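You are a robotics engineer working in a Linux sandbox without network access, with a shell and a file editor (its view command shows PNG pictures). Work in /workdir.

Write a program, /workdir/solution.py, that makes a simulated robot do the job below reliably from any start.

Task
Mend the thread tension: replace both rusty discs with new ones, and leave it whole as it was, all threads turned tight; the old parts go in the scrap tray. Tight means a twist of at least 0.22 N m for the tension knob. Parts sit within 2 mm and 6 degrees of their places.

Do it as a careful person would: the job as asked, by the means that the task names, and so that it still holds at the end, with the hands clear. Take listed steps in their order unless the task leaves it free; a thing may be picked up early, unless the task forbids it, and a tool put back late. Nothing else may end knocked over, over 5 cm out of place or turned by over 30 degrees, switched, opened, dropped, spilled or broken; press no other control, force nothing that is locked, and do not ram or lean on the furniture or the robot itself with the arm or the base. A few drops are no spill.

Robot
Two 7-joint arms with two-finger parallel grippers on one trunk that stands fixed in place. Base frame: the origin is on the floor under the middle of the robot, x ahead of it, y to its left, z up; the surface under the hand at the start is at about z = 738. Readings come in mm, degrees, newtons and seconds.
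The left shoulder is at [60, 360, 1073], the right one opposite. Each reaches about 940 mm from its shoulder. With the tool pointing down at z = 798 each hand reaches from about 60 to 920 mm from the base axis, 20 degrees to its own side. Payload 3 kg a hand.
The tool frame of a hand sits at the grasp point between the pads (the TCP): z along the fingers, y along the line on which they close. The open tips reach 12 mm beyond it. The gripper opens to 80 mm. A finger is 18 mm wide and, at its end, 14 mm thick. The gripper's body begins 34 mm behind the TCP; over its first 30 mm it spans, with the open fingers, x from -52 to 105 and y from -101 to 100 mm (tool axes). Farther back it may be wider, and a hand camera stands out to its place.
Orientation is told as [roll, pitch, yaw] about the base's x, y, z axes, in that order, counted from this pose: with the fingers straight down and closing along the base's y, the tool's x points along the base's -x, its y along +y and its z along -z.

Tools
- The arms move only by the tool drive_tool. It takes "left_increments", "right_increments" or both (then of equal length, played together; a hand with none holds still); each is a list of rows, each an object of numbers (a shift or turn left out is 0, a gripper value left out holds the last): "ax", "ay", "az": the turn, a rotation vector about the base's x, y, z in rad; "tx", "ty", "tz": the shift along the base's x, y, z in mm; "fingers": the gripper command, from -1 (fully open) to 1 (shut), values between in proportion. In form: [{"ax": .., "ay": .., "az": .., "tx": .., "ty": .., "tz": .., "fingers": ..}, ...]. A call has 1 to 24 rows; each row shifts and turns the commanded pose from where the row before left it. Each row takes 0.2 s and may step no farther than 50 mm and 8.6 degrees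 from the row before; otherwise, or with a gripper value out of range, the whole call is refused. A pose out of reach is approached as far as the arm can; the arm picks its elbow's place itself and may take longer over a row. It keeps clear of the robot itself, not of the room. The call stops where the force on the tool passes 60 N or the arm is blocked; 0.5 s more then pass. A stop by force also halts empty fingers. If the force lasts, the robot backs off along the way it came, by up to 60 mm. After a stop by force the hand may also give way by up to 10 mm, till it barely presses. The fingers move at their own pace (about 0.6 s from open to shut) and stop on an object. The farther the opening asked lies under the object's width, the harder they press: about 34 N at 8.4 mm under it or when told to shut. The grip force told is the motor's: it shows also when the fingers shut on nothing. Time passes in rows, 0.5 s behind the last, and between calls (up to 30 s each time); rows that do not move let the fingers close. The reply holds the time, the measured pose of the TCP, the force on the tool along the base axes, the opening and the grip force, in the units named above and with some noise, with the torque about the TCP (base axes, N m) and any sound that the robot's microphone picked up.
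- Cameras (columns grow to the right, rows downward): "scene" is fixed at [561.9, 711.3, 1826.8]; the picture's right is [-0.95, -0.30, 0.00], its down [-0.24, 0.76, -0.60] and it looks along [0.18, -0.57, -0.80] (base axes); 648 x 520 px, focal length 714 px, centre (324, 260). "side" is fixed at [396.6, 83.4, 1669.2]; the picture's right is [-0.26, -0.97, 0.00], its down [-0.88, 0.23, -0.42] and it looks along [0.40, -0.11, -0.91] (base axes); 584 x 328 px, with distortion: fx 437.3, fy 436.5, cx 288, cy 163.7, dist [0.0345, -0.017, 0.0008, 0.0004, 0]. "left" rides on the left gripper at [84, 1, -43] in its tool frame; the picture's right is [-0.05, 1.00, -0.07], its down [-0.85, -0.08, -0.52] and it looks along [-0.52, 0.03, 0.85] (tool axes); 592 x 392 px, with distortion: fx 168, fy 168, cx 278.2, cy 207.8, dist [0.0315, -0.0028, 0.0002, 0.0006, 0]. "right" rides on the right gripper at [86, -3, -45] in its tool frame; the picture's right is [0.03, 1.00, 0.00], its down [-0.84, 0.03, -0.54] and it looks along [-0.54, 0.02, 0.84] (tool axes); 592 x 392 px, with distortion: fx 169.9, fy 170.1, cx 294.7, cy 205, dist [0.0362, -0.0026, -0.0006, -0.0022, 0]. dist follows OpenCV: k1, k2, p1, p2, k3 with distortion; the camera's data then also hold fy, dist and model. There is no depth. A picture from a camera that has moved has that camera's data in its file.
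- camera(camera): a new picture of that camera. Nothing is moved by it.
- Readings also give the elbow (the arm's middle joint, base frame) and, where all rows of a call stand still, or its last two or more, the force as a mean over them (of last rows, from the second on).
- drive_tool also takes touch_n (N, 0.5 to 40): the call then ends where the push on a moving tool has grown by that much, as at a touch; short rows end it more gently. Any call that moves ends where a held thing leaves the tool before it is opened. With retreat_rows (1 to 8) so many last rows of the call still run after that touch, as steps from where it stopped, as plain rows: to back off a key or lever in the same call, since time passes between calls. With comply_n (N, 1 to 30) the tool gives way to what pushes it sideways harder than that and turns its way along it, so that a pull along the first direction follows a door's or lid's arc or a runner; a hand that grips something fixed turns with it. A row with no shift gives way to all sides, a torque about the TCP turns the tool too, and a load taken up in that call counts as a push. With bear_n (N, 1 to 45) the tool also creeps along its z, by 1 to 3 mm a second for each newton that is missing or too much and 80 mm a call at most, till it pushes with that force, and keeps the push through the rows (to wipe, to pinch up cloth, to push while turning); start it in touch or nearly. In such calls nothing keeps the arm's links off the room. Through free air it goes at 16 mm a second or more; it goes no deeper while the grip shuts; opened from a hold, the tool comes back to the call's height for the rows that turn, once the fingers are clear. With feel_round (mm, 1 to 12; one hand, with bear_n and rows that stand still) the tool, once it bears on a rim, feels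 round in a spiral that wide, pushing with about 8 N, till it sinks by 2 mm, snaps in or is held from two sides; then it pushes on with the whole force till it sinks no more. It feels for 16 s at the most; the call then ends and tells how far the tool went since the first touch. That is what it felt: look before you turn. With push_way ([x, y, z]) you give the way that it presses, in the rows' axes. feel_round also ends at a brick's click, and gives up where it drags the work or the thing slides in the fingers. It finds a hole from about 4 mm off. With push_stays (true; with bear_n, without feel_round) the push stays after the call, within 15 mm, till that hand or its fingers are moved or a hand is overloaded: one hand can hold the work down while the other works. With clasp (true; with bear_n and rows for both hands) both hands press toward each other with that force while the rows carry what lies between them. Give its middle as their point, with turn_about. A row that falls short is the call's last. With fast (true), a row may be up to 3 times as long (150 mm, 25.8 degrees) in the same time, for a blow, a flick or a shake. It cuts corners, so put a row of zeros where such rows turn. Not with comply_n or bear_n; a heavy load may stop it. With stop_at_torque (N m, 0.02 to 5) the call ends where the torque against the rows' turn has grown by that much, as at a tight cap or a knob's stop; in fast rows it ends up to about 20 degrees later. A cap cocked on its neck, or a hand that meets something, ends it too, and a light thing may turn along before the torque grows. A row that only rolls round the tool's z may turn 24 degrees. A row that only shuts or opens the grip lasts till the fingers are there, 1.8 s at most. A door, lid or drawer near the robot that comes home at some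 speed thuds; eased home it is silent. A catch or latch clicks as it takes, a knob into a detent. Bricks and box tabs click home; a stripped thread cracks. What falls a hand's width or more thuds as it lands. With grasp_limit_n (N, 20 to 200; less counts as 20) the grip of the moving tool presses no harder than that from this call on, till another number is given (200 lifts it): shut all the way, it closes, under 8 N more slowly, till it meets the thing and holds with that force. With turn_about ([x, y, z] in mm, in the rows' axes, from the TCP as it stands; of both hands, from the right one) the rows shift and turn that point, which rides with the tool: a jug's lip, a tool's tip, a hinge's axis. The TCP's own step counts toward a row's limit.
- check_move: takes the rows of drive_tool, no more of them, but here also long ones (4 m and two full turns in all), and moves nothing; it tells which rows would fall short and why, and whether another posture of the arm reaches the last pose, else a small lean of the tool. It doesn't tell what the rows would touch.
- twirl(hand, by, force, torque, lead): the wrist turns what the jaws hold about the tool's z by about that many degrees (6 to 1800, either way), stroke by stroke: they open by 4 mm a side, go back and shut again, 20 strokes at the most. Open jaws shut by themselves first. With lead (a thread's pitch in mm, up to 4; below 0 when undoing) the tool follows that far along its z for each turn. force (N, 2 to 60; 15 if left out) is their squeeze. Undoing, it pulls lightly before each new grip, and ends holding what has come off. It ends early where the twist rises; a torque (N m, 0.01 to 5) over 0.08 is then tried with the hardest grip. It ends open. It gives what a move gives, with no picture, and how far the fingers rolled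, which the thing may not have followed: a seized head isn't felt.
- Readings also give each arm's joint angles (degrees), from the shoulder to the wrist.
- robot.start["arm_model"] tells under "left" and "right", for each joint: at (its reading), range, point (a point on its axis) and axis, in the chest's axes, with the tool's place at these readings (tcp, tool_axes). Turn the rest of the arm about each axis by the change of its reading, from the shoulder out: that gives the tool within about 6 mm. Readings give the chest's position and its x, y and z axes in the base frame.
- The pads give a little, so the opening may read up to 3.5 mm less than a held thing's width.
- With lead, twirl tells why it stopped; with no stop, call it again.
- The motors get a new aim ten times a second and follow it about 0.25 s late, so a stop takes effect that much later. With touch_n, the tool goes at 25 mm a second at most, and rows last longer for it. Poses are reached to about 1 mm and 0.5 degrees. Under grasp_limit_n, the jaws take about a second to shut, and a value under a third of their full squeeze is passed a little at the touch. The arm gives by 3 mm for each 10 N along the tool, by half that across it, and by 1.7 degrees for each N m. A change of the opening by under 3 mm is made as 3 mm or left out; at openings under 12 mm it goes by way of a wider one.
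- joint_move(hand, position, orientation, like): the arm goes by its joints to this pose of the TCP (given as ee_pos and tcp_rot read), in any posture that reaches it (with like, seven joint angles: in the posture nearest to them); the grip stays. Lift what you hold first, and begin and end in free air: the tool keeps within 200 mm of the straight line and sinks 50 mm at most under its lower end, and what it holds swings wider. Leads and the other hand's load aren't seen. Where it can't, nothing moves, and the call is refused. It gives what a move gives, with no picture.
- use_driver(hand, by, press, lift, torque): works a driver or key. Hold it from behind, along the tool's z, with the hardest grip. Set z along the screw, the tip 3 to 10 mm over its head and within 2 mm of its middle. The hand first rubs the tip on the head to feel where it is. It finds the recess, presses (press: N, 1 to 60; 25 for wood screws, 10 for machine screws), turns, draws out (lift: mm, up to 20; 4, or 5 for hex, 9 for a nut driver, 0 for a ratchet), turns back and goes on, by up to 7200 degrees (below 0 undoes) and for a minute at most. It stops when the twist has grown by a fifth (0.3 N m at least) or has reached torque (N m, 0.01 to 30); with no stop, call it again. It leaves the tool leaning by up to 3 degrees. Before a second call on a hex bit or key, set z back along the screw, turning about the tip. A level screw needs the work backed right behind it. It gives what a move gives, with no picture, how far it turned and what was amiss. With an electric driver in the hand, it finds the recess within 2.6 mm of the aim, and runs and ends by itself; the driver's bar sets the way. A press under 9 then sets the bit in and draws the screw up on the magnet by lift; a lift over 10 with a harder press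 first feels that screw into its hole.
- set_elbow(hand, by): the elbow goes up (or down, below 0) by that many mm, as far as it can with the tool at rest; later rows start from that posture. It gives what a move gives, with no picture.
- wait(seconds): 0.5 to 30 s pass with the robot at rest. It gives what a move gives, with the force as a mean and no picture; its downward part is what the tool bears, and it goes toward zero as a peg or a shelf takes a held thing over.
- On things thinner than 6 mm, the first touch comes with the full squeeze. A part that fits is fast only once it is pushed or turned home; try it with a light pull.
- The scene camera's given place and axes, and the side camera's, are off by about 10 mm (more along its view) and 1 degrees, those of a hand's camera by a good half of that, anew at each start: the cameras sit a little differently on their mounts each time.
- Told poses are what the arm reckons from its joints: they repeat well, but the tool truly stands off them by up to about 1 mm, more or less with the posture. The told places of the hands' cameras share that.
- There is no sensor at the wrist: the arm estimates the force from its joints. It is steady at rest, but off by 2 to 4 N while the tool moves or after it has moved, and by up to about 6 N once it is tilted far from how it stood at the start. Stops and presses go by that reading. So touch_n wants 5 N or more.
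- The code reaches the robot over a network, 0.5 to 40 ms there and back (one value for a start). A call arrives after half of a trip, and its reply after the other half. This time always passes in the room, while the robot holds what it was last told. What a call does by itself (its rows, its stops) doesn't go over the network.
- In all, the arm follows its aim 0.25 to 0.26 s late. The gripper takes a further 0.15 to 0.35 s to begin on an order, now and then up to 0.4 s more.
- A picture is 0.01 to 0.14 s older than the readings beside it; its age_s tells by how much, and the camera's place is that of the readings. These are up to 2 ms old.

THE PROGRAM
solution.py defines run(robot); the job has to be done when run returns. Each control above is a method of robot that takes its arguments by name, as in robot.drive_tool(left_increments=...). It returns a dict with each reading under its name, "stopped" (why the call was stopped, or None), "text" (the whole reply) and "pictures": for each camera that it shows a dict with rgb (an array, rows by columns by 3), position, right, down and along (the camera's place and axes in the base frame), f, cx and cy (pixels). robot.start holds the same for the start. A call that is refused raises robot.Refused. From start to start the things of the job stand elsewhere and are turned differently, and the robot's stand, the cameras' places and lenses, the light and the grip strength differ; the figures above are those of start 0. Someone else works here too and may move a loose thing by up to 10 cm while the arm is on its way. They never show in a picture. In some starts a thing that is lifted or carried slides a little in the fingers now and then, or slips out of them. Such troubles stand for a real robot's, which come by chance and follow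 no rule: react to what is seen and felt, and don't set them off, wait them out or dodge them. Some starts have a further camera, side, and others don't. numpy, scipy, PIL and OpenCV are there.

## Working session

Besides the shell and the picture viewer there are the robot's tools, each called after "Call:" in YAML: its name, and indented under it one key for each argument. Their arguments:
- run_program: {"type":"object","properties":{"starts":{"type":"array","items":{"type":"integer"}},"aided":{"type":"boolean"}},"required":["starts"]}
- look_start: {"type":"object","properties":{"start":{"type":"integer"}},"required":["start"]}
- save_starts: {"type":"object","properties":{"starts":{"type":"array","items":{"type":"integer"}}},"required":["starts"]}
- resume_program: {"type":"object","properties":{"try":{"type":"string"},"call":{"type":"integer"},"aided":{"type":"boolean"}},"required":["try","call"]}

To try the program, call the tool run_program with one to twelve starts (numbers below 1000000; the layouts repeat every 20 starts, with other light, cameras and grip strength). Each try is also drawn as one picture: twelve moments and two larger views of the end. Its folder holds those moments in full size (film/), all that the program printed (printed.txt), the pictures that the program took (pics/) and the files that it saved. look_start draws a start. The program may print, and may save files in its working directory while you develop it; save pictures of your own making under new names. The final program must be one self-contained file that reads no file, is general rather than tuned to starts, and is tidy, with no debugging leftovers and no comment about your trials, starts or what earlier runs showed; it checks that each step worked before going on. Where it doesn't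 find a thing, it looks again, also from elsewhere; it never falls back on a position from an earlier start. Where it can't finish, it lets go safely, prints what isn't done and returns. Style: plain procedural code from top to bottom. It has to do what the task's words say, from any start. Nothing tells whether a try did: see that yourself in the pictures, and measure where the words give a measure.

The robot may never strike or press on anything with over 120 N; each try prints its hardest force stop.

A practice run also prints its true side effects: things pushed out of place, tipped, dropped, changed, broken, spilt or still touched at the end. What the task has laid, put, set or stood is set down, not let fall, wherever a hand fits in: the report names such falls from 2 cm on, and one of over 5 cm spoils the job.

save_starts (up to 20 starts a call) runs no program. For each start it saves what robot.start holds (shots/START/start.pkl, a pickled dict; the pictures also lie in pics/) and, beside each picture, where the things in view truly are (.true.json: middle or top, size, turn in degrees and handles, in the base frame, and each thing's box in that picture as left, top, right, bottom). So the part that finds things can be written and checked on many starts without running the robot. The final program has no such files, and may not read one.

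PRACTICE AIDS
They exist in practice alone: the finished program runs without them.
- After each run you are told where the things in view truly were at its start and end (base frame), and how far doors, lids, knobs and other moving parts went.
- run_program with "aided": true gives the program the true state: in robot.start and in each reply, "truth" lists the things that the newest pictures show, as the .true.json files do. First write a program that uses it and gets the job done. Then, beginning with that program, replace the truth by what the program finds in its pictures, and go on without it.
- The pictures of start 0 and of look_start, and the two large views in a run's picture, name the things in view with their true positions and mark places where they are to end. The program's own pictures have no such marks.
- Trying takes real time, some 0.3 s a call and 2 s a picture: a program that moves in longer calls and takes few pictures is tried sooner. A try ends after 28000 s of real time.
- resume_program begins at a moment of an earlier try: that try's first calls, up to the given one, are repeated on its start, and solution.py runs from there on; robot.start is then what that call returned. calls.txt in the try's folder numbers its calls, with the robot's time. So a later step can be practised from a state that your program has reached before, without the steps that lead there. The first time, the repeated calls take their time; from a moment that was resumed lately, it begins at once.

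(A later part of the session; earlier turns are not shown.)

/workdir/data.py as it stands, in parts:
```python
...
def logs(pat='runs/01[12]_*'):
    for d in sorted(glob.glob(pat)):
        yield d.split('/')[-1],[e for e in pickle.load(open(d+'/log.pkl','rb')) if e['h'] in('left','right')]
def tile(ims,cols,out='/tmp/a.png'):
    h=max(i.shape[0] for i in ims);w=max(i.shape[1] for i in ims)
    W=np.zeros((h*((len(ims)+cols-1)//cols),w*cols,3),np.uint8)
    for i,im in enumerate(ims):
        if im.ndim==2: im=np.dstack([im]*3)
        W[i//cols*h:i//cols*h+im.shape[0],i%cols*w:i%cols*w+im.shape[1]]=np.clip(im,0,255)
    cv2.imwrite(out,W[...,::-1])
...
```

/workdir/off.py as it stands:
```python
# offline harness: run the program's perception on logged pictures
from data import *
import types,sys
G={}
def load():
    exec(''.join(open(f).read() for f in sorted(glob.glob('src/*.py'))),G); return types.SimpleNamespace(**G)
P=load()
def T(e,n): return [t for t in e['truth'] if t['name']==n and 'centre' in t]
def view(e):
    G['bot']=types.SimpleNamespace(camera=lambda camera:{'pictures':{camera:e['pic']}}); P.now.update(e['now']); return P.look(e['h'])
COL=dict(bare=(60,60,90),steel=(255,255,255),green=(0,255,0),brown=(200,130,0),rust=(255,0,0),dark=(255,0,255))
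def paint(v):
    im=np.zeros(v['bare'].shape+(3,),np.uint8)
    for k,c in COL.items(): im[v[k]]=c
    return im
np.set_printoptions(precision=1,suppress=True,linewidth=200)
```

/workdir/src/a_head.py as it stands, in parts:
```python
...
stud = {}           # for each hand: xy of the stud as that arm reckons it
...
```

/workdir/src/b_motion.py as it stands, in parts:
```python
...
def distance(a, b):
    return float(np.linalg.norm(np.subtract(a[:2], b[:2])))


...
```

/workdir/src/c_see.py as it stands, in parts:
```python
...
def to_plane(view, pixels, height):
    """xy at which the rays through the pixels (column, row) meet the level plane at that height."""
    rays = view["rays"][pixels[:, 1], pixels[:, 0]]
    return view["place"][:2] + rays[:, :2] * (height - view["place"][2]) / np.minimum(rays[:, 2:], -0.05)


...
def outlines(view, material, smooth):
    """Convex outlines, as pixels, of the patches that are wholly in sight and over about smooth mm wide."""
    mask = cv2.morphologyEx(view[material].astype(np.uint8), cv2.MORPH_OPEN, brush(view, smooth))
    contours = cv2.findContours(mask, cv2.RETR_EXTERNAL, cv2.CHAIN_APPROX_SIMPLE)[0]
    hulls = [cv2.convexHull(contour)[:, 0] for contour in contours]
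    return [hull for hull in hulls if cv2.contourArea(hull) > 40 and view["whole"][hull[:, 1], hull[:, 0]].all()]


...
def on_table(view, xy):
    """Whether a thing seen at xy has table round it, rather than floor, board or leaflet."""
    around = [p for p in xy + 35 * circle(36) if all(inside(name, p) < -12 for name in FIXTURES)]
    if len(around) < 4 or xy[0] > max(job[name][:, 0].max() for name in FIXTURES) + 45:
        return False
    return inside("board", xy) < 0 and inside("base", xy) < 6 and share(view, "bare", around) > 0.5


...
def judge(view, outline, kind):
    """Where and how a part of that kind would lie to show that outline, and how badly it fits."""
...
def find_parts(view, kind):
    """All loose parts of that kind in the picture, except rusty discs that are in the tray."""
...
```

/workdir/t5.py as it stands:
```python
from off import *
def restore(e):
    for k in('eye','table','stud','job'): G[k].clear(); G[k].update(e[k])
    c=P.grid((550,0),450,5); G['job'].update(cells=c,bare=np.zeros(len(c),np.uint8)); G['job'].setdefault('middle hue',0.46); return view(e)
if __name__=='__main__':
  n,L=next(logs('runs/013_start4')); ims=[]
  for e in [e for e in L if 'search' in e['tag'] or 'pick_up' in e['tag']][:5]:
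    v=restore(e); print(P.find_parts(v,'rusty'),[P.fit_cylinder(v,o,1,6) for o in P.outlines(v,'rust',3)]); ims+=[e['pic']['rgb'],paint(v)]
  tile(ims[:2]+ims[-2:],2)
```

Call:
run_program:
  starts: [266,267,269,272,274,278]
  aided: true

```text
start 266: the program ran to its end; ended at 782 s after 455 calls; force stops 0; side effects: none; picture: runs/057_start266/film.png
truly, at the start (base frame, mm): tension disc middle [555.0, -174.0, 751.0], turned 129.0 degrees; tension disc middle [591.0, -229.0, 751.0], turned -61.0 degrees; spring cup middle [724.0, 13.0, 799.0], turned -101.0 degrees; tension spring middle [724.0, 13.0, 811.0], turned -101.0 degrees; tension knob middle [724.0, 13.0, 834.0], turned 4.0 degrees; rusty disc middle [724.0, 13.0, 793.0], turned -101.0 degrees; scrap tray top [763.0, 265.0, 734.0], turned -115.0 degrees; peg board middle [573.0, -201.0, 744.0], turned -56.0 degrees; scrap tray middle [763.0, 265.0, 743.0], turned -115.0 degrees
truly, at the end (base frame, mm): tension disc middle [725.0, 13.0, 789.0], turned 129.0 degrees; tension disc middle [725.0, 13.0, 793.0], turned 99.0 degrees; spring cup middle [545.0, 15.0, 735.0], turned -102.0 degrees; tension spring middle [545.0, 15.0, 747.0], turned -102.0 degrees; tension knob middle [545.0, 95.0, 741.0], turned -79.0 degrees; rusty disc middle [769.0, 263.0, 736.0], turned 99.0 degrees; rusty disc middle [771.0, 263.0, 740.0], turned 99.0 degrees; scrap tray top [763.0, 265.0, 734.0], turned -115.0 degrees; peg board middle [574.0, -203.0, 744.0], turned -56.0 degrees
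Stopped: discs ok
Not done: the tension is not whole and tight with two new discs.

start 267: the program ran to its end; ended at 548 s after 318 calls; force stops 0; side effects: none; picture: runs/057_start267/film.png
truly, at the start (base frame, mm): tension disc middle [723.0, 149.0, 757.0], turned -58.0 degrees; tension disc middle [697.0, 216.0, 757.0], turned 120.0 degrees; spring cup middle [742.0, -100.0, 809.0], turned -91.0 degrees; tension spring middle [742.0, -100.0, 822.0], turned -91.0 degrees; tension knob middle [742.0, -100.0, 848.0], turned -118.0 degrees; rusty disc middle [742.0, -100.0, 798.0], turned -91.0 degrees; rusty disc middle [742.0, -100.0, 802.0], turned -91.0 degrees; scrap tray top [626.0, -251.0, 738.0], turned 52.0 degrees; scrap tray middle [626.0, -251.0, 747.0], turned 52.0 degrees; peg board middle [709.0, 182.0, 749.0], turned 111.0 degrees
truly, at the end (base frame, mm): tension disc middle [742.0, -100.0, 802.0], turned -57.0 degrees; tension disc middle [742.0, -100.0, 798.0], turned 122.0 degrees; spring cup middle [560.0, -100.0, 739.0], turned -91.0 degrees; tension spring middle [560.0, -100.0, 752.0], turned -92.0 degrees; tension knob middle [560.0, -19.0, 746.0], turned -32.0 degrees; rusty disc middle [629.0, -249.0, 740.0], turned -82.0 degrees; rusty disc middle [629.0, -249.0, 745.0], turned -82.0 degrees; scrap tray top [629.0, -251.0, 738.0], turned 51.0 degrees; scrap tray middle [629.0, -251.0, 747.0], turned 51.0 degrees
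Stopped: discs ok
Not done: the tension is not whole and tight with two new discs.

start 269: the program ran to its end; ended at 554 s after 328 calls; force stops 0; side effects: none; picture: runs/057_start269/film.png
truly, at the start (base frame, mm): tension disc middle [654.0, 55.0, 761.0], turned 68.0 degrees; tension disc middle [629.0, -9.0, 761.0], turned 82.0 degrees; spring cup middle [714.0, 165.0, 810.0], turned -78.0 degrees; tension spring middle [714.0, 165.0, 823.0], turned -78.0 degrees; tension knob middle [714.0, 165.0, 847.0], turned -36.0 degrees; rusty disc middle [714.0, 165.0, 800.0], turned -78.0 degrees; rusty disc middle [714.0, 165.0, 804.0], turned -78.0 degrees; scrap tray top [600.0, 322.0, 743.0], turned -104.0 degrees; scrap tray middle [600.0, 322.0, 751.0], turned -104.0 degrees; peg board middle [641.0, 23.0, 753.0], turned -111.0 degrees
truly, at the end (base frame, mm): tension disc middle [715.0, 165.0, 804.0], turned 59.0 degrees; tension disc middle [715.0, 165.0, 800.0], turned 84.0 degrees; spring cup middle [535.0, 160.0, 744.0], turned -77.0 degrees; tension spring middle [535.0, 159.0, 756.0], turned -78.0 degrees; tension knob middle [516.0, 225.0, 751.0], turned 55.0 degrees; rusty disc middle [599.0, 325.0, 745.0], turned -88.0 degrees; rusty disc middle [603.0, 326.0, 749.0], turned -89.0 degrees; scrap tray top [602.0, 323.0, 743.0], turned -104.0 degrees; scrap tray middle [602.0, 323.0, 751.0], turned -104.0 degrees
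Stopped: discs ok
Not done: the tension is not whole and tight with two new discs.

start 272: the program ran to its end; ended at 801 s after 500 calls; force stops 0; side effects: none; picture: runs/057_start272/film.png
truly, at the start (base frame, mm): tension disc middle [582.0, -275.0, 756.0], turned -78.0 degrees; tension disc middle [610.0, -338.0, 756.0], turned 131.0 degrees; spring cup middle [659.0, -76.0, 805.0], turned -94.0 degrees; tension spring middle [659.0, -76.0, 817.0], turned -94.0 degrees; tension knob middle [659.0, -76.0, 842.0], turned -48.0 degrees; rusty disc middle [659.0, -76.0, 795.0], turned -94.0 degrees; rusty disc middle [659.0, -76.0, 799.0], turned -94.0 degrees; scrap tray top [610.0, 116.0, 738.0], turned -132.0 degrees; scrap tray middle [610.0, 116.0, 746.0], turned -132.0 degrees; peg board middle [596.0, -306.0, 748.0], turned -66.0 degrees; leaflet middle [833.0, -22.0, 864.0], turned -93.0 degrees
truly, at the end (base frame, mm): tension disc middle [659.0, -76.0, 795.0], turned -78.0 degrees; tension disc middle [724.0, -38.0, 736.0], turned 141.0 degrees; spring cup middle [481.0, -75.0, 738.0], turned -94.0 degrees; tension spring middle [480.0, -75.0, 751.0], turned -95.0 degrees; tension knob middle [481.0, 5.0, 745.0], turned -134.0 degrees; rusty disc middle [610.0, 121.0, 740.0], turned 129.0 degrees; rusty disc middle [544.0, 119.0, 749.0], turned -133.0 degrees; scrap tray top [612.0, 118.0, 738.0], turned -132.0 degrees; peg board middle [596.0, -306.0, 748.0], turned -66.0 degrees
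Stopped: the disc was not found
Not done: the tension is not whole and tight with two new discs.

start 274: the program ran to its end; ended at 867 s after 517 calls; force stops 0; side effects: none; picture: runs/057_start274/film.png
truly, at the start (base frame, mm): tension disc middle [590.0, -239.0, 761.0], turned -129.0 degrees; tension disc middle [556.0, -301.0, 761.0], turned 86.0 degrees; spring cup middle [616.0, 23.0, 813.0], turned -89.0 degrees; tension spring middle [616.0, 23.0, 825.0], turned -89.0 degrees; tension knob middle [616.0, 23.0, 852.0], turned 58.0 degrees; rusty disc middle [616.0, 23.0, 802.0], turned -89.0 degrees; rusty disc middle [616.0, 23.0, 806.0], turned -89.0 degrees; scrap tray top [481.0, 229.0, 742.0], turned -58.0 degrees; scrap tray middle [481.0, 229.0, 751.0], turned -58.0 degrees; peg board middle [573.0, -270.0, 753.0], turned -118.0 degrees; leaflet middle [821.0, -75.0, 881.0], turned -81.0 degrees
truly, at the end (base frame, mm): tension disc middle [616.0, 22.0, 806.0], turned 140.0 degrees; tension disc middle [616.0, 22.0, 802.0], turned 86.0 degrees; spring cup middle [435.0, 21.0, 743.0], turned -89.0 degrees; tension spring middle [435.0, 21.0, 756.0], turned -89.0 degrees; tension knob middle [436.0, 101.0, 750.0], turned 150.0 degrees; rusty disc middle [481.0, 227.0, 745.0], turned -89.0 degrees; rusty disc middle [481.0, 227.0, 749.0], turned -89.0 degrees; scrap tray top [482.0, 229.0, 742.0], turned -58.0 degrees; scrap tray middle [482.0, 229.0, 751.0], turned -58.0 degrees; peg board middle [573.0, -270.0, 753.0], turned -118.0 degrees
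Stopped: discs ok
Not done: the tension is not whole and tight with two new discs.

start 278: the program ran to its end; ended at 916 s after 544 calls; force stops 0; side effects: none; picture: runs/057_start278/film.png
truly, at the start (base frame, mm): tension disc middle [582.0, -224.0, 756.0], turned -52.0 degrees; tension disc middle [613.0, -292.0, 756.0], turned 96.0 degrees; spring cup middle [674.0, -67.0, 810.0], turned -84.0 degrees; tension spring middle [674.0, -67.0, 823.0], turned -84.0 degrees; tension knob middle [674.0, -67.0, 851.0], turned -146.0 degrees; rusty disc middle [674.0, -67.0, 798.0], turned -84.0 degrees; rusty disc middle [674.0, -67.0, 803.0], turned -84.0 degrees; scrap tray top [634.0, 147.0, 736.0], turned -104.0 degrees; scrap tray middle [634.0, 147.0, 744.0], turned -104.0 degrees; leaflet middle [899.0, -25.0, 859.0], turned -89.0 degrees; peg board middle [598.0, -258.0, 747.0], turned -65.0 degrees
truly, at the end (base frame, mm): tension disc middle [674.0, -67.0, 798.0], turned -52.0 degrees; tension disc middle [674.0, -66.0, 803.0], turned 88.0 degrees; spring cup middle [496.0, -65.0, 737.0], turned -84.0 degrees; tension spring middle [495.0, -65.0, 750.0], turned -84.0 degrees; tension knob middle [496.0, 15.0, 744.0], turned 124.0 degrees; rusty disc middle [631.0, 149.0, 742.0], turned -65.0 degrees; rusty disc middle [636.0, 149.0, 738.0], turned -38.0 degrees; scrap tray top [635.0, 147.0, 736.0], turned -104.0 degrees; peg board middle [597.0, -258.0, 747.0], turned -65.0 degrees
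Stopped: discs ok
Not done: the tension is not whole and tight with two new discs.
```

```bash
cd /workdir; python pl.py 'runs/057*'; grep -E "lay_in_tray|both_in_tray" runs/057_start272/trace.txt | cut -c1-260 | tail -32
```

```text
== 057_start266
 @275.2  end [ 9.2 55.2] y(11,57,740) y(11,58,744) y(11,58,744) y(11,57,740) y(11,58,744) y(11,58,744) DRAW y(19,99,732) y(19,101,736) y(19,101,736) P(s0,60, 0)+ NOTSEEN
 BOTH True 22.9
 @538.3  end [-10.  -60.3] n(-10,-61,740) DRAW n(-14,-98,732) P(s0,-70, 1)+
 @675.1  front [-62.1 -17.9] n(-60,-17,732) P(s0,0, 13)- P(s0,-10, 13)+ T+
== 057_start267
 @261.8  behind [66.5 24.2] y(68,24,737) y(68,24,741) P(s0,-10, 4)+ NOTSEEN
 BOTH True 24.
== 057_start269
 @286.0  behind [54.9 48.1] n(-59,-110,761) y(53,50,742) y(57,50,745) P(s0,10, 0)+ n(-59,-110,761) NOTSEEN
 BOTH True 23.3
 @477.3  front [-49.2 -43.8] n(-46,-42,742) P(s0,10, 13)+ T+
== 057_start272
 @270.6  end [ -5.9 -63.9] y(-5,-63,744) y(-5,-63,748) DRAW y(-7,-83,741)17 y(-5,-85,744)17 P(s0,80, 0)+
 @387.7 REAL y(0,-86,740)16 y(-71,70,736) P(s0,0, 0)+
 @409.1 REAL y(0,-86,740)16 y(-71,71,736) P(s0,0, 0)+ y(0,-86,740)16
 @436.5 REAL P(s0,80, 0)- y(10,-107,736) P(s0,-60, 0)+ NOTSEEN
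 BOTH True 153.7
 @621.1  front [-56.8  56. ] n(-54,57,736) P(s0,-10, 0)+
 @676.6  behind [68.2 38.7] n(66,39,736) P(s46,30, 0)- NOTSEEN
== 057_start274
 @276.6  behind [ 65.4 -49.9] y(66,-49,741) y(65,-49,745) P(s0,0, 0)+ NOTSEEN
 BOTH True 24.
 @495.9  behind [ 65.7 -40.4] n(66,-40,741) P(s0,0, 0)+
 @593.7  side [15.7 89.8] n(18,95,741) P(s0,-90, 0)+
 @681.5  end [ 1.1 61. ] n(3,59,749) DRAW n(3,85,746)20 P(s0,-90, 0)+
 @838.2 REAL T+
== 057_start278
 @271.9  end [  5.8 -62.7] y(9,-64,743) y(9,-62,747) DRAW DRAW y(11,-80,743)31 y(12,-88,743)31 P(s0,-70, 0)- P(s0,90, 0)- y(18,-94,739)15 y(18,-116,738)13 P(s0,60, 7)+ y(22,-94,739)15 P(s0,100, 0)+ NOTSEEN
 BOTH True 24.3
 @674.9  behind [ 65.8 -13.2] n(69,-14,734) P(s0,10, 0)+
 @758.1  front [-73.5  38.4] n(-67,38,734) P(s0,0, 7)+
 @814.8  side [ -4.1 -96.2] n(-1,-98,739)15 P(s0,90, 7)+ T+
263.0   r travel<carry<lay_in_tray 12 [ 649.9 -170.1  153.8] e [-0.6  0.3  0.3] [0.0, -25.3, 84.8] F [2.6, -0.7, -1.6] Tz -0.1 g 30.2
268.1   r carry<lay_in_tray<take_off_discs 23 [ 650.4 -170.1   42.7] e [-0.1  0.3  0.7] [0.0, -25.3, 84.7] F [1.5, 0.8, -1.1] Tz -0.03 g 30.2
270.6   r carry<lay_in_tray<take_off_discs 10 [ 652.6 -143.9   28.8] e [-0.3  0.6  0.8] [0.0, -25.3, 84.7] F [3.0, 0.2, -1.1] Tz 0.04 g 30.2
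272.3   r set_fingers<carry<lay_in_tray 3 [ 652.6 -143.9   29. ] e [-0.3  0.6  1. ] [0.3, -24.9, 84.6] F [2.8, 0.6, -1.0] Tz 0.0 g 38.2
273.0   r carry<lay_in_tray<take_off_discs 1 [ 649.5 -167.5   51. ] e [-0.8  1.3  1. ] [0.2, -24.9, 84.7] F [1.5, -0.2, -2.4] Tz 0.03 g 38.2
274.3   r carry<lay_in_tray<take_off_discs 3 [ 649.5 -168.3  154.7] e [-0.8  0.5  1.2] [0.1, -24.9, 84.7] F [2.1, -0.1, -0.3] Tz -0.17 g 38.2
275.8   r set_fingers<carry<lay_in_tray 3 [ 649.5 -168.3  154.7] e [-0.8  0.5  1.2] [0.1, -24.9, 84.7] F [1.9, -0.1, -0.6] Tz -0.18 g 0.0
276.9   r set_fingers<set_aside<lay_in_tray 3 [ 649.5 -168.3  154.7] e [-0.8  0.5  1.2] [0.1, -24.9, 84.7] F [2.0, -0.3, -0.6] Tz -0.17 g 0.0
388.8   r set_fingers<set_aside<lay_in_tray 3 [535.3  82.8 153. ] e [ 0.  -0.1  0.1] [-0.1, -8.8, 10.1] F [-1.4, -1.6, -1.8] Tz 0.03 g 0.0
410.2   r set_fingers<set_aside<lay_in_tray 3 [586.6  -6.5 134. ] e [ 0.2 -0.1  0.3] [0.1, 0.1, 0.0] F [0.9, 1.7, -2.9] Tz -0.01 g 0.0
433.6 # pic 29 right lay_in_tray<scrap_strays n_disc[582,-275,756] n_disc[610,-338,756] ng_cup[481,-75,738] spring[480,-75,751] n_knob[481,5,745] y_disc[658,-163,740]16 y_disc[520,117,877]10 p_tray[611,116,746]
435.4   r lay_in_tray<scrap_strays 6 [517.1 116.7  50. ] e [-1.1 -0.3  0. ] [0.4, 0.0, 0.2] F [0.3, 1.1, 0.8] Tz -0.07 g 29.9
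436.5   r lay_in_tray<scrap_strays 5 [575.8 116.   49. ] e [-39.   -1.2  -1. ] [-0.1, 0.2, -0.1] F [-0.7, 0.6, -1.9] Tz -0.32 g 0.0 STOP stopped in row 4 (right hand): the held thing left the tool; the comma
437.6   r set_fingers<set_aside<lay_in_tray 3 [575.8 115.9  49. ] e [ 0.  -0.1  0. ] [-0.1, 0.1, -0.1] F [-0.2, 0.9, -1.8] Tz -0.23 g 0.0
493.2 # pic 34 right lay_in_tray<scrap_strays n_disc[582,-275,756] n_disc[610,-338,756] ng_cup[481,-75,738] spring[480,-75,751] n_knob[481,5,745] y_disc[521,118,877]10 y_disc[544,119,749]70 p_tray[611,116,746]
495.0   r lay_in_tray<scrap_strays 6 [520.1 118.   49.7] e [ 0.3  0.8 -0.3] [0.0, 0.0, 0.1] F [0.6, -0.4, -3.2] Tz -0.18 g 29.9
496.5   r lay_in_tray<scrap_strays 5 [610.8 121.4  49.8] e [-0.   0.8 -0.2] [0.1, 0.0, 0.1] F [1.2, 1.3, -2.5] Tz -0.07 g 29.9
501.0   r touch_down<lay_in_tray<scrap_strays 24 [610.8 120.9  16.1] e [-0.   0.3 16.1] [0.0, -0.1, 0.1] F [1.9, 1.0, -1.7] Tz -0.14 g 29.9 STOP stopped in row 20 (right hand): the force on the tool changed by as mu
501.7   r touch_down<lay_in_tray<scrap_strays 1 [610.5 120.7  22.7] e [-0.3 -0.2 -0.4] [0.0, 0.0, 0.1] F [1.5, -0.3, -2.4] Tz -0.24 g 29.9
503.6   r touch_down<lay_in_tray<scrap_strays 12 [610.8 121.   16.1] e [ 0.   0.1 16.1] [0.0, -0.1, 0.1] F [0.7, -0.5, -0.5] Tz -0.11 g 29.9 STOP stopped in row 7 (right hand): the force on the tool changed by as muc
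505.1   r set_fingers<let_go<lay_in_tray 3 [610.8 121.   16.1] e [0. 0. 0.] [0.0, -0.1, 0.1] F [0.7, -0.5, -0.7] Tz -0.11 g 41.8
507.0   r let_go<lay_in_tray<scrap_strays 7 [610.2 121.1 153.4] e [-0.6  0.1 -0.1] [0.0, -0.1, 0.1] F [-0.1, -0.8, -1.2] Tz -0.17 g 41.8
544.8   r park<travel<both_in_tray 2 [658.7 -36.4 200.4] e [-0.5  0.2  0.4] [-0.1, -0.1, -89.8] F [2.0, -0.3, -1.5] Tz -0.09 g 59.8
547.9   r park<travel<both_in_tray 13 [ 419.6 -449.3  299.9] e [-0.4  0.7 -0.1] [0.2, 0.0, 0.1] F [1.7, 0.6, -2.0] Tz 0.01 g 59.8
551.2   l travel<both_in_tray 14 [612.1 121.5 153.7] e [-0.4  0.5  0.2] [-0.1, 0.0, -0.1] F [0.5, 0.0, 0.2] Tz 0.26 g 13.3
551.2 # pic 44 left both_in_tray n_disc[582,-275,756] n_disc[610,-338,756] ng_cup[481,-75,738] spring[480,-75,751] n_knob[481,5,745] y_disc[610,121,740] y_disc[544,119,749]70 p_tray[612,118,746] _board[596,-306,748]
551.2 * both_in_tray () -> True
```

```bash
cd /workdir && cat > t39.py <<'P'
from t5 import *
n,L=next(logs('runs/057_start272')); ims=[]
E=[e for e in L if 'both_in' in e['tag']]+L[-2:]
for e in E:
    v=restore(e); print(e['tag'],v['place']-np.r_[P.stud['left'],0],P.find_parts(v,'disc'))
    for o in P.outlines(v,'steel',9):
        sp=P.to_plane(v,o,10)
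        if P.distance(sp.mean(0),P.stud['left'])<130:
            p=P.judge(v,o,'disc'); print('  ',np.ptp(sp,axis=0),p['xy']-P.stud['left'],round(p['misfit'],1),P.on_table(v,p['xy']))
    ims+=[e['pic']['rgb'],paint(v)]
tile(ims[0::2]+ims[1::2],3)
P
python t39.py
```

```text
both_in_tray [-133.   213.1  199.7] []
search<fetch<fit [   8.6 -125.5  192.5] []
   [8.7 9.7] [-32.1 -53.6] 10.1 False
search<fetch<fit [ -8.2 126.2 193.2] []
```

View /tmp/a.png

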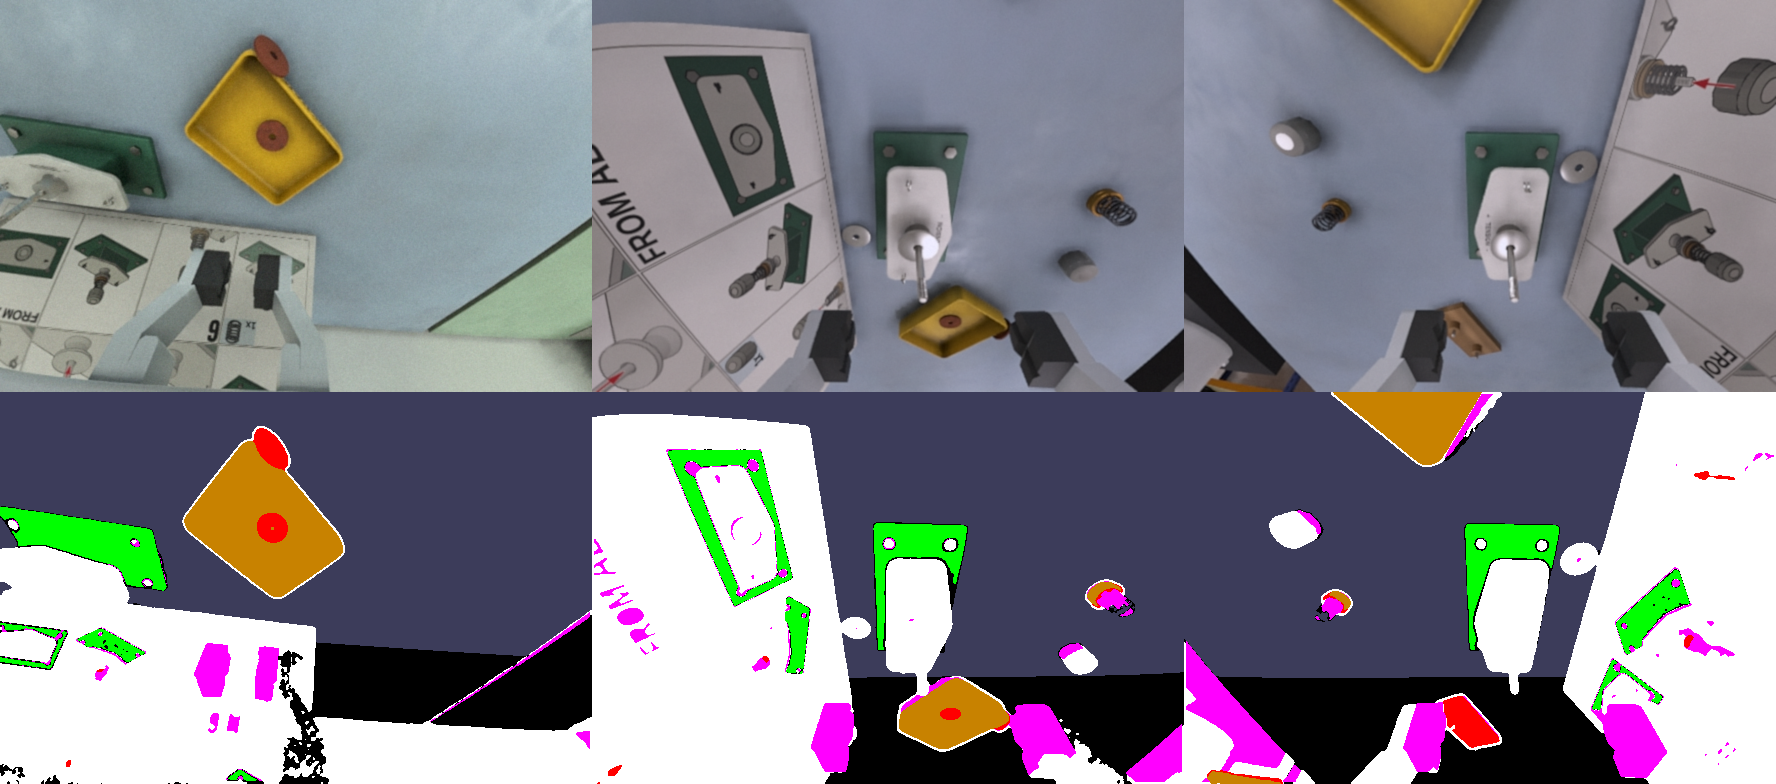

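```bash
cd /workdir && cat build.sh && wc -l src/*.py && cat src/a_head.py src/b_*.py
```

```text
#!/bin/sh
# build.sh [dev|drop]
cd /workdir
python - "$1" <<'P'
import glob,sys
s=''.join(open(f).read().rstrip('\n')+'\n\n\n' for f in sorted(glob.glob('src/*.py'))).rstrip('\n')+'\n'
if sys.argv[1] in('dev','drop','disc','place'): s+='\n\n'+open('dev_log.py').read()
if sys.argv[1]=='drop': s+='_NDROPS=3;_CHANCE=0.5;_ONLY=None;_AIM=0;_SPAN=(3,34)\n'+open('dev_drop.py').read()
if sys.argv[1]=='disc': s+='_NDROPS=5;_CHANCE=0;_AIM=1;_ONLY="disc";_SPAN=(8,23)\n'+open('dev_drop.py').read()
if sys.argv[1]=='place': s+=open('dev_place.py').read()
open('solution.py','w').write(s); compile(s,'solution.py','exec')
P
   61 src/a_head.py
  147 src/b_motion.py
  307 src/c_see.py
  103 src/d_prepare.py
  208 src/e_parts.py
  303 src/f_steps.py
 1129 total
"""Mend the thread tension: change both rusty discs for new ones and screw the knob tight.

Lengths are in mm and angles in degrees. A "height" is counted from the table top.
"""
import cv2
import numpy as np
from scipy.ndimage import binary_closing, binary_fill_holes
from scipy.spatial.transform import Rotation

HANDS = ("left", "right")
SIDE = {"left": 1, "right": -1}
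ANGLES = ("yaw", "lean", "tilt", "roll")
TOOL_DOWN = np.diag([-1.0, 1.0, -1.0])
TIP = 12.0          # the finger tips beyond the TCP
PALM = 32.5         # how far the TCP can sink below something that stands under the palm
TABLE = 738.0       # z of the table top, to about a centimetre
CELL = 5            # grain of the map of the table
TIGHT = 0.22        # N m
PAD = (9.6, 9.2, 8.1)  # outer corner of a finger pad in tool axes; y is counted from its face
TRAY_FLOOR = 3.0

# Fingers, palm and camera as boxes in tool axes: least x, most x, half width in y, most z.
HAND_SHAPE = ((-9, 9, 37, 12), (-11, 11, 50, -12), (-20, 20, 102, -33), (-30, 30, 104, -70),
              (-54, 0, 17, -42), (0, 110, 4, -68), (72, 110, 12, -46))

# Proportions of the tension. They are multiplied by the scale that is measured at the start.
RADIUS = {"knob": 14.3, "cup": 12.5, "spring": 9.5, "disc": 15.0, "rusty": 15.0}
TALL = {"knob": 22.0, "cup": 8.3, "spring": 24.0, "disc": 3.75, "rusty": 3.75}
BASE_HALF = (70.0, 37.0)
PLATE_HALF = (56.0, 24.0)
BASE_TOP = 6.0
BOARD_TOP = 9.5
PEG_SEAT = 19.0
PLATE_TOP = 44.5
POST_TOP = 56.3
DISCS_TOP = 63.7
SPRING_TOP = 91.9
STUD_TOP = 101.7
KNOB_TOP = 113.7

# The larger things: material, height of the outline, length, width.
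FIXTURES = {"base": ("green", 6, 130, 65), "tray": ("brown", 16, 130, 103), "board": ("brown", 7, 133, 65)}

# How the parts look: material, least width of the patch, rims (radius, height), trusted half of the outline.
LOOKS = {
    "knob": ("steel", 12, ((14, 0), (14, 17), (11.5, 22)), "far"),
    "disc": ("steel", 9, ((15, 2.5), (15, 3)), None),
    "cup": ("brass", 1.5, ((11.8, 1), (11.8, 8)), "near"),
    "spring": ("coils", 8, ((9, 1), (9, 23)), None),
    "rusty": ("rust", 6, ((15, 1), (15, 5)), "end"),
}

bot = None          # the robot
now = {}            # its latest readings
aim = {}            # for each hand: the commanded pose
eye = {}            # for each hand: the measured place of its camera in tool axes
table = {}          # for each hand: z of the table top as that arm reckons it
stud = {}           # for each hand: xy of the stud as that arm reckons it
job = {}            # what else has been found out about the work


# ---------------------------------------------------------------- moving

def position(hand):
    return np.array(now[hand + "_ee_pos"], float)


def orientation(hand):
    return Rotation.from_euler("xyz", now[hand + "_tcp_rot"], degrees=True).as_matrix() @ TOOL_DOWN


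def height_of(hand):
    return position(hand)[2] - table[hand]


def gap(hand):
    return now[hand + "_finger_gap"]


def is_pushed(hand):
    return np.linalg.norm(now[hand + "_force"]) > 10


def distance(a, b):
    return float(np.linalg.norm(np.subtract(a[:2], b[:2])))


def attitude(yaw, lean, tilt=0, roll=0):
    """Tool axes: the fingers roll sideways, lean forward and turn about the vertical; then all that tilts forward."""
    turned = Rotation.from_euler("xyz", [roll, -lean, yaw], degrees=True)
    return (Rotation.from_euler("y", -tilt, degrees=True) * turned).as_matrix() @ TOOL_DOWN


def row(shift, twist):
    return dict(zip(("tx", "ty", "tz", "ax", "ay", "az"), np.r_[shift, twist].tolist()))


def drive(hand, rows, **limits):
    """Play the rows. False if the robot stopped early."""
    for first in range(0, len(rows), 24):
        now.update(bot.drive_tool(**{hand + "_increments": rows[first:first + 24]}, **limits))
        if now["stopped"]:
            return False
    return True


def aim_here(hand):
    """Take the measured pose for the commanded one."""
    roll, pitch, yaw = now[hand + "_tcp_rot"]
    aim[hand] = {"point": position(hand), "yaw": yaw, "lean": -pitch, "tilt": 0, "roll": roll}


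def aimed_angles(hand):
    return np.array([aim[hand][name] for name in ANGLES], float)


def move(hand, xy=None, height=None, yaw=None, lean=None, tilt=None, step=40, turn=8, opening=None, still=0, **limits):
    """Go straight to a pose; what is left out stays as it is. False if the robot stopped early."""
    point = aim[hand]["point"].copy()
    if xy is not None:
        point[:2] = xy[:2]
    if height is not None:
        point[2] = table[hand] + height
    shift = point - aim[hand]["point"]
    begin = aimed_angles(hand)
    end = np.array([old if new is None else new for old, new in zip(begin, (yaw, lean, tilt, 0))])
    count = int(np.ceil(max(1, np.linalg.norm(shift) / step, abs(end - begin).sum() / turn)))
    axes = [attitude(*angles) for angles in np.linspace(begin, end, count + 1)]
    rows = [row(shift / count, Rotation.from_matrix(new @ old.T).as_rotvec()) for old, new in zip(axes, axes[1:])]
    if opening is not None:
        rows[0]["fingers"] = 1 - opening / 40
    aim[hand].update(zip(ANGLES, end), point=point)
    if drive(hand, rows + [{}] * still, **limits):
        return True
    if np.allclose(begin, end, atol=1):
        aim[hand]["point"] = position(hand)
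    else:
        aim_here(hand)
    return False


def settle(hand):
    """In free air, correct the command until the measured pose is the wanted one."""
    for _ in range(3):
        shift = aim[hand]["point"] - position(hand)
        twist = Rotation.from_matrix(attitude(*aimed_angles(hand)) @ orientation(hand).T).as_rotvec()
        error = max(np.linalg.norm(shift), 2 * np.degrees(np.linalg.norm(twist)))
        if is_pushed(hand) or not 1 < error < 20:
            return
        drive(hand, [row((1 - 0.5 / error) * shift, (1 - 0.5 / error) * twist / max(1, error / 16))])


def touch_down(hand, height):
    """Sink slowly, at most to height. True if something was met; as the force is noisy, it must be met twice."""
    met = np.inf
    while not move(hand, height=height, step=2, touch_n=6):
        if met - height_of(hand) < 1.5:
            return True
        met = height_of(hand)
        move(hand, height=met + 7)
    return False


def set_fingers(hand, opening):
    for _ in range(2):
        if drive(hand, [{"fingers": 1 - opening / 40}, {}, {}]):
            break
    return gap(hand)


def clear_height():
    """Height of the TCP at which the hand and its load pass over everything."""
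    return KNOB_TOP * job["scale"] + 35


def least_lean(hand, xy, height, yaw=0):
    """The smallest lean of the tool with which the arm gets there; 90 if none will do."""
    to_shoulder = np.array([60 - xy[0], 360 * SIDE[hand] - xy[1], 1073 - table[hand] - height])
    for lean in range(40):
        along = to_shoulder @ attitude(yaw, lean)[:, 2]
        if np.hypot(along + 207, np.sqrt(to_shoulder @ to_shoulder - along ** 2) - 88) < 712:
            return lean
    return 90


def park(hand):
    rest = (420, 450 * SIDE[hand])
    if distance(position(hand), rest) > 10:
        move(hand, height=max(height_of(hand), 200))
        move(hand, rest, 300, yaw=0, lean=0, tilt=0)


def travel(hand, xy, yaw=0, lean=None, tilt=0, height=0, step=40, opening=None):
    """With the other arm out of the way, rise clear of everything and go over xy."""
    for other in HANDS:
        if other != hand:
            park(other)
    height = max(height, clear_height())
    if lean is None:
        lean = least_lean(hand, xy, TIP)
    if height_of(hand) < clear_height() - 2 and not move(hand, height=clear_height(), step=step):
        return False
    if not move(hand, xy, height, yaw, lean, tilt, step, opening=opening, still=0 if opening is None else 3):
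        return False
    settle(hand)
    return True
```

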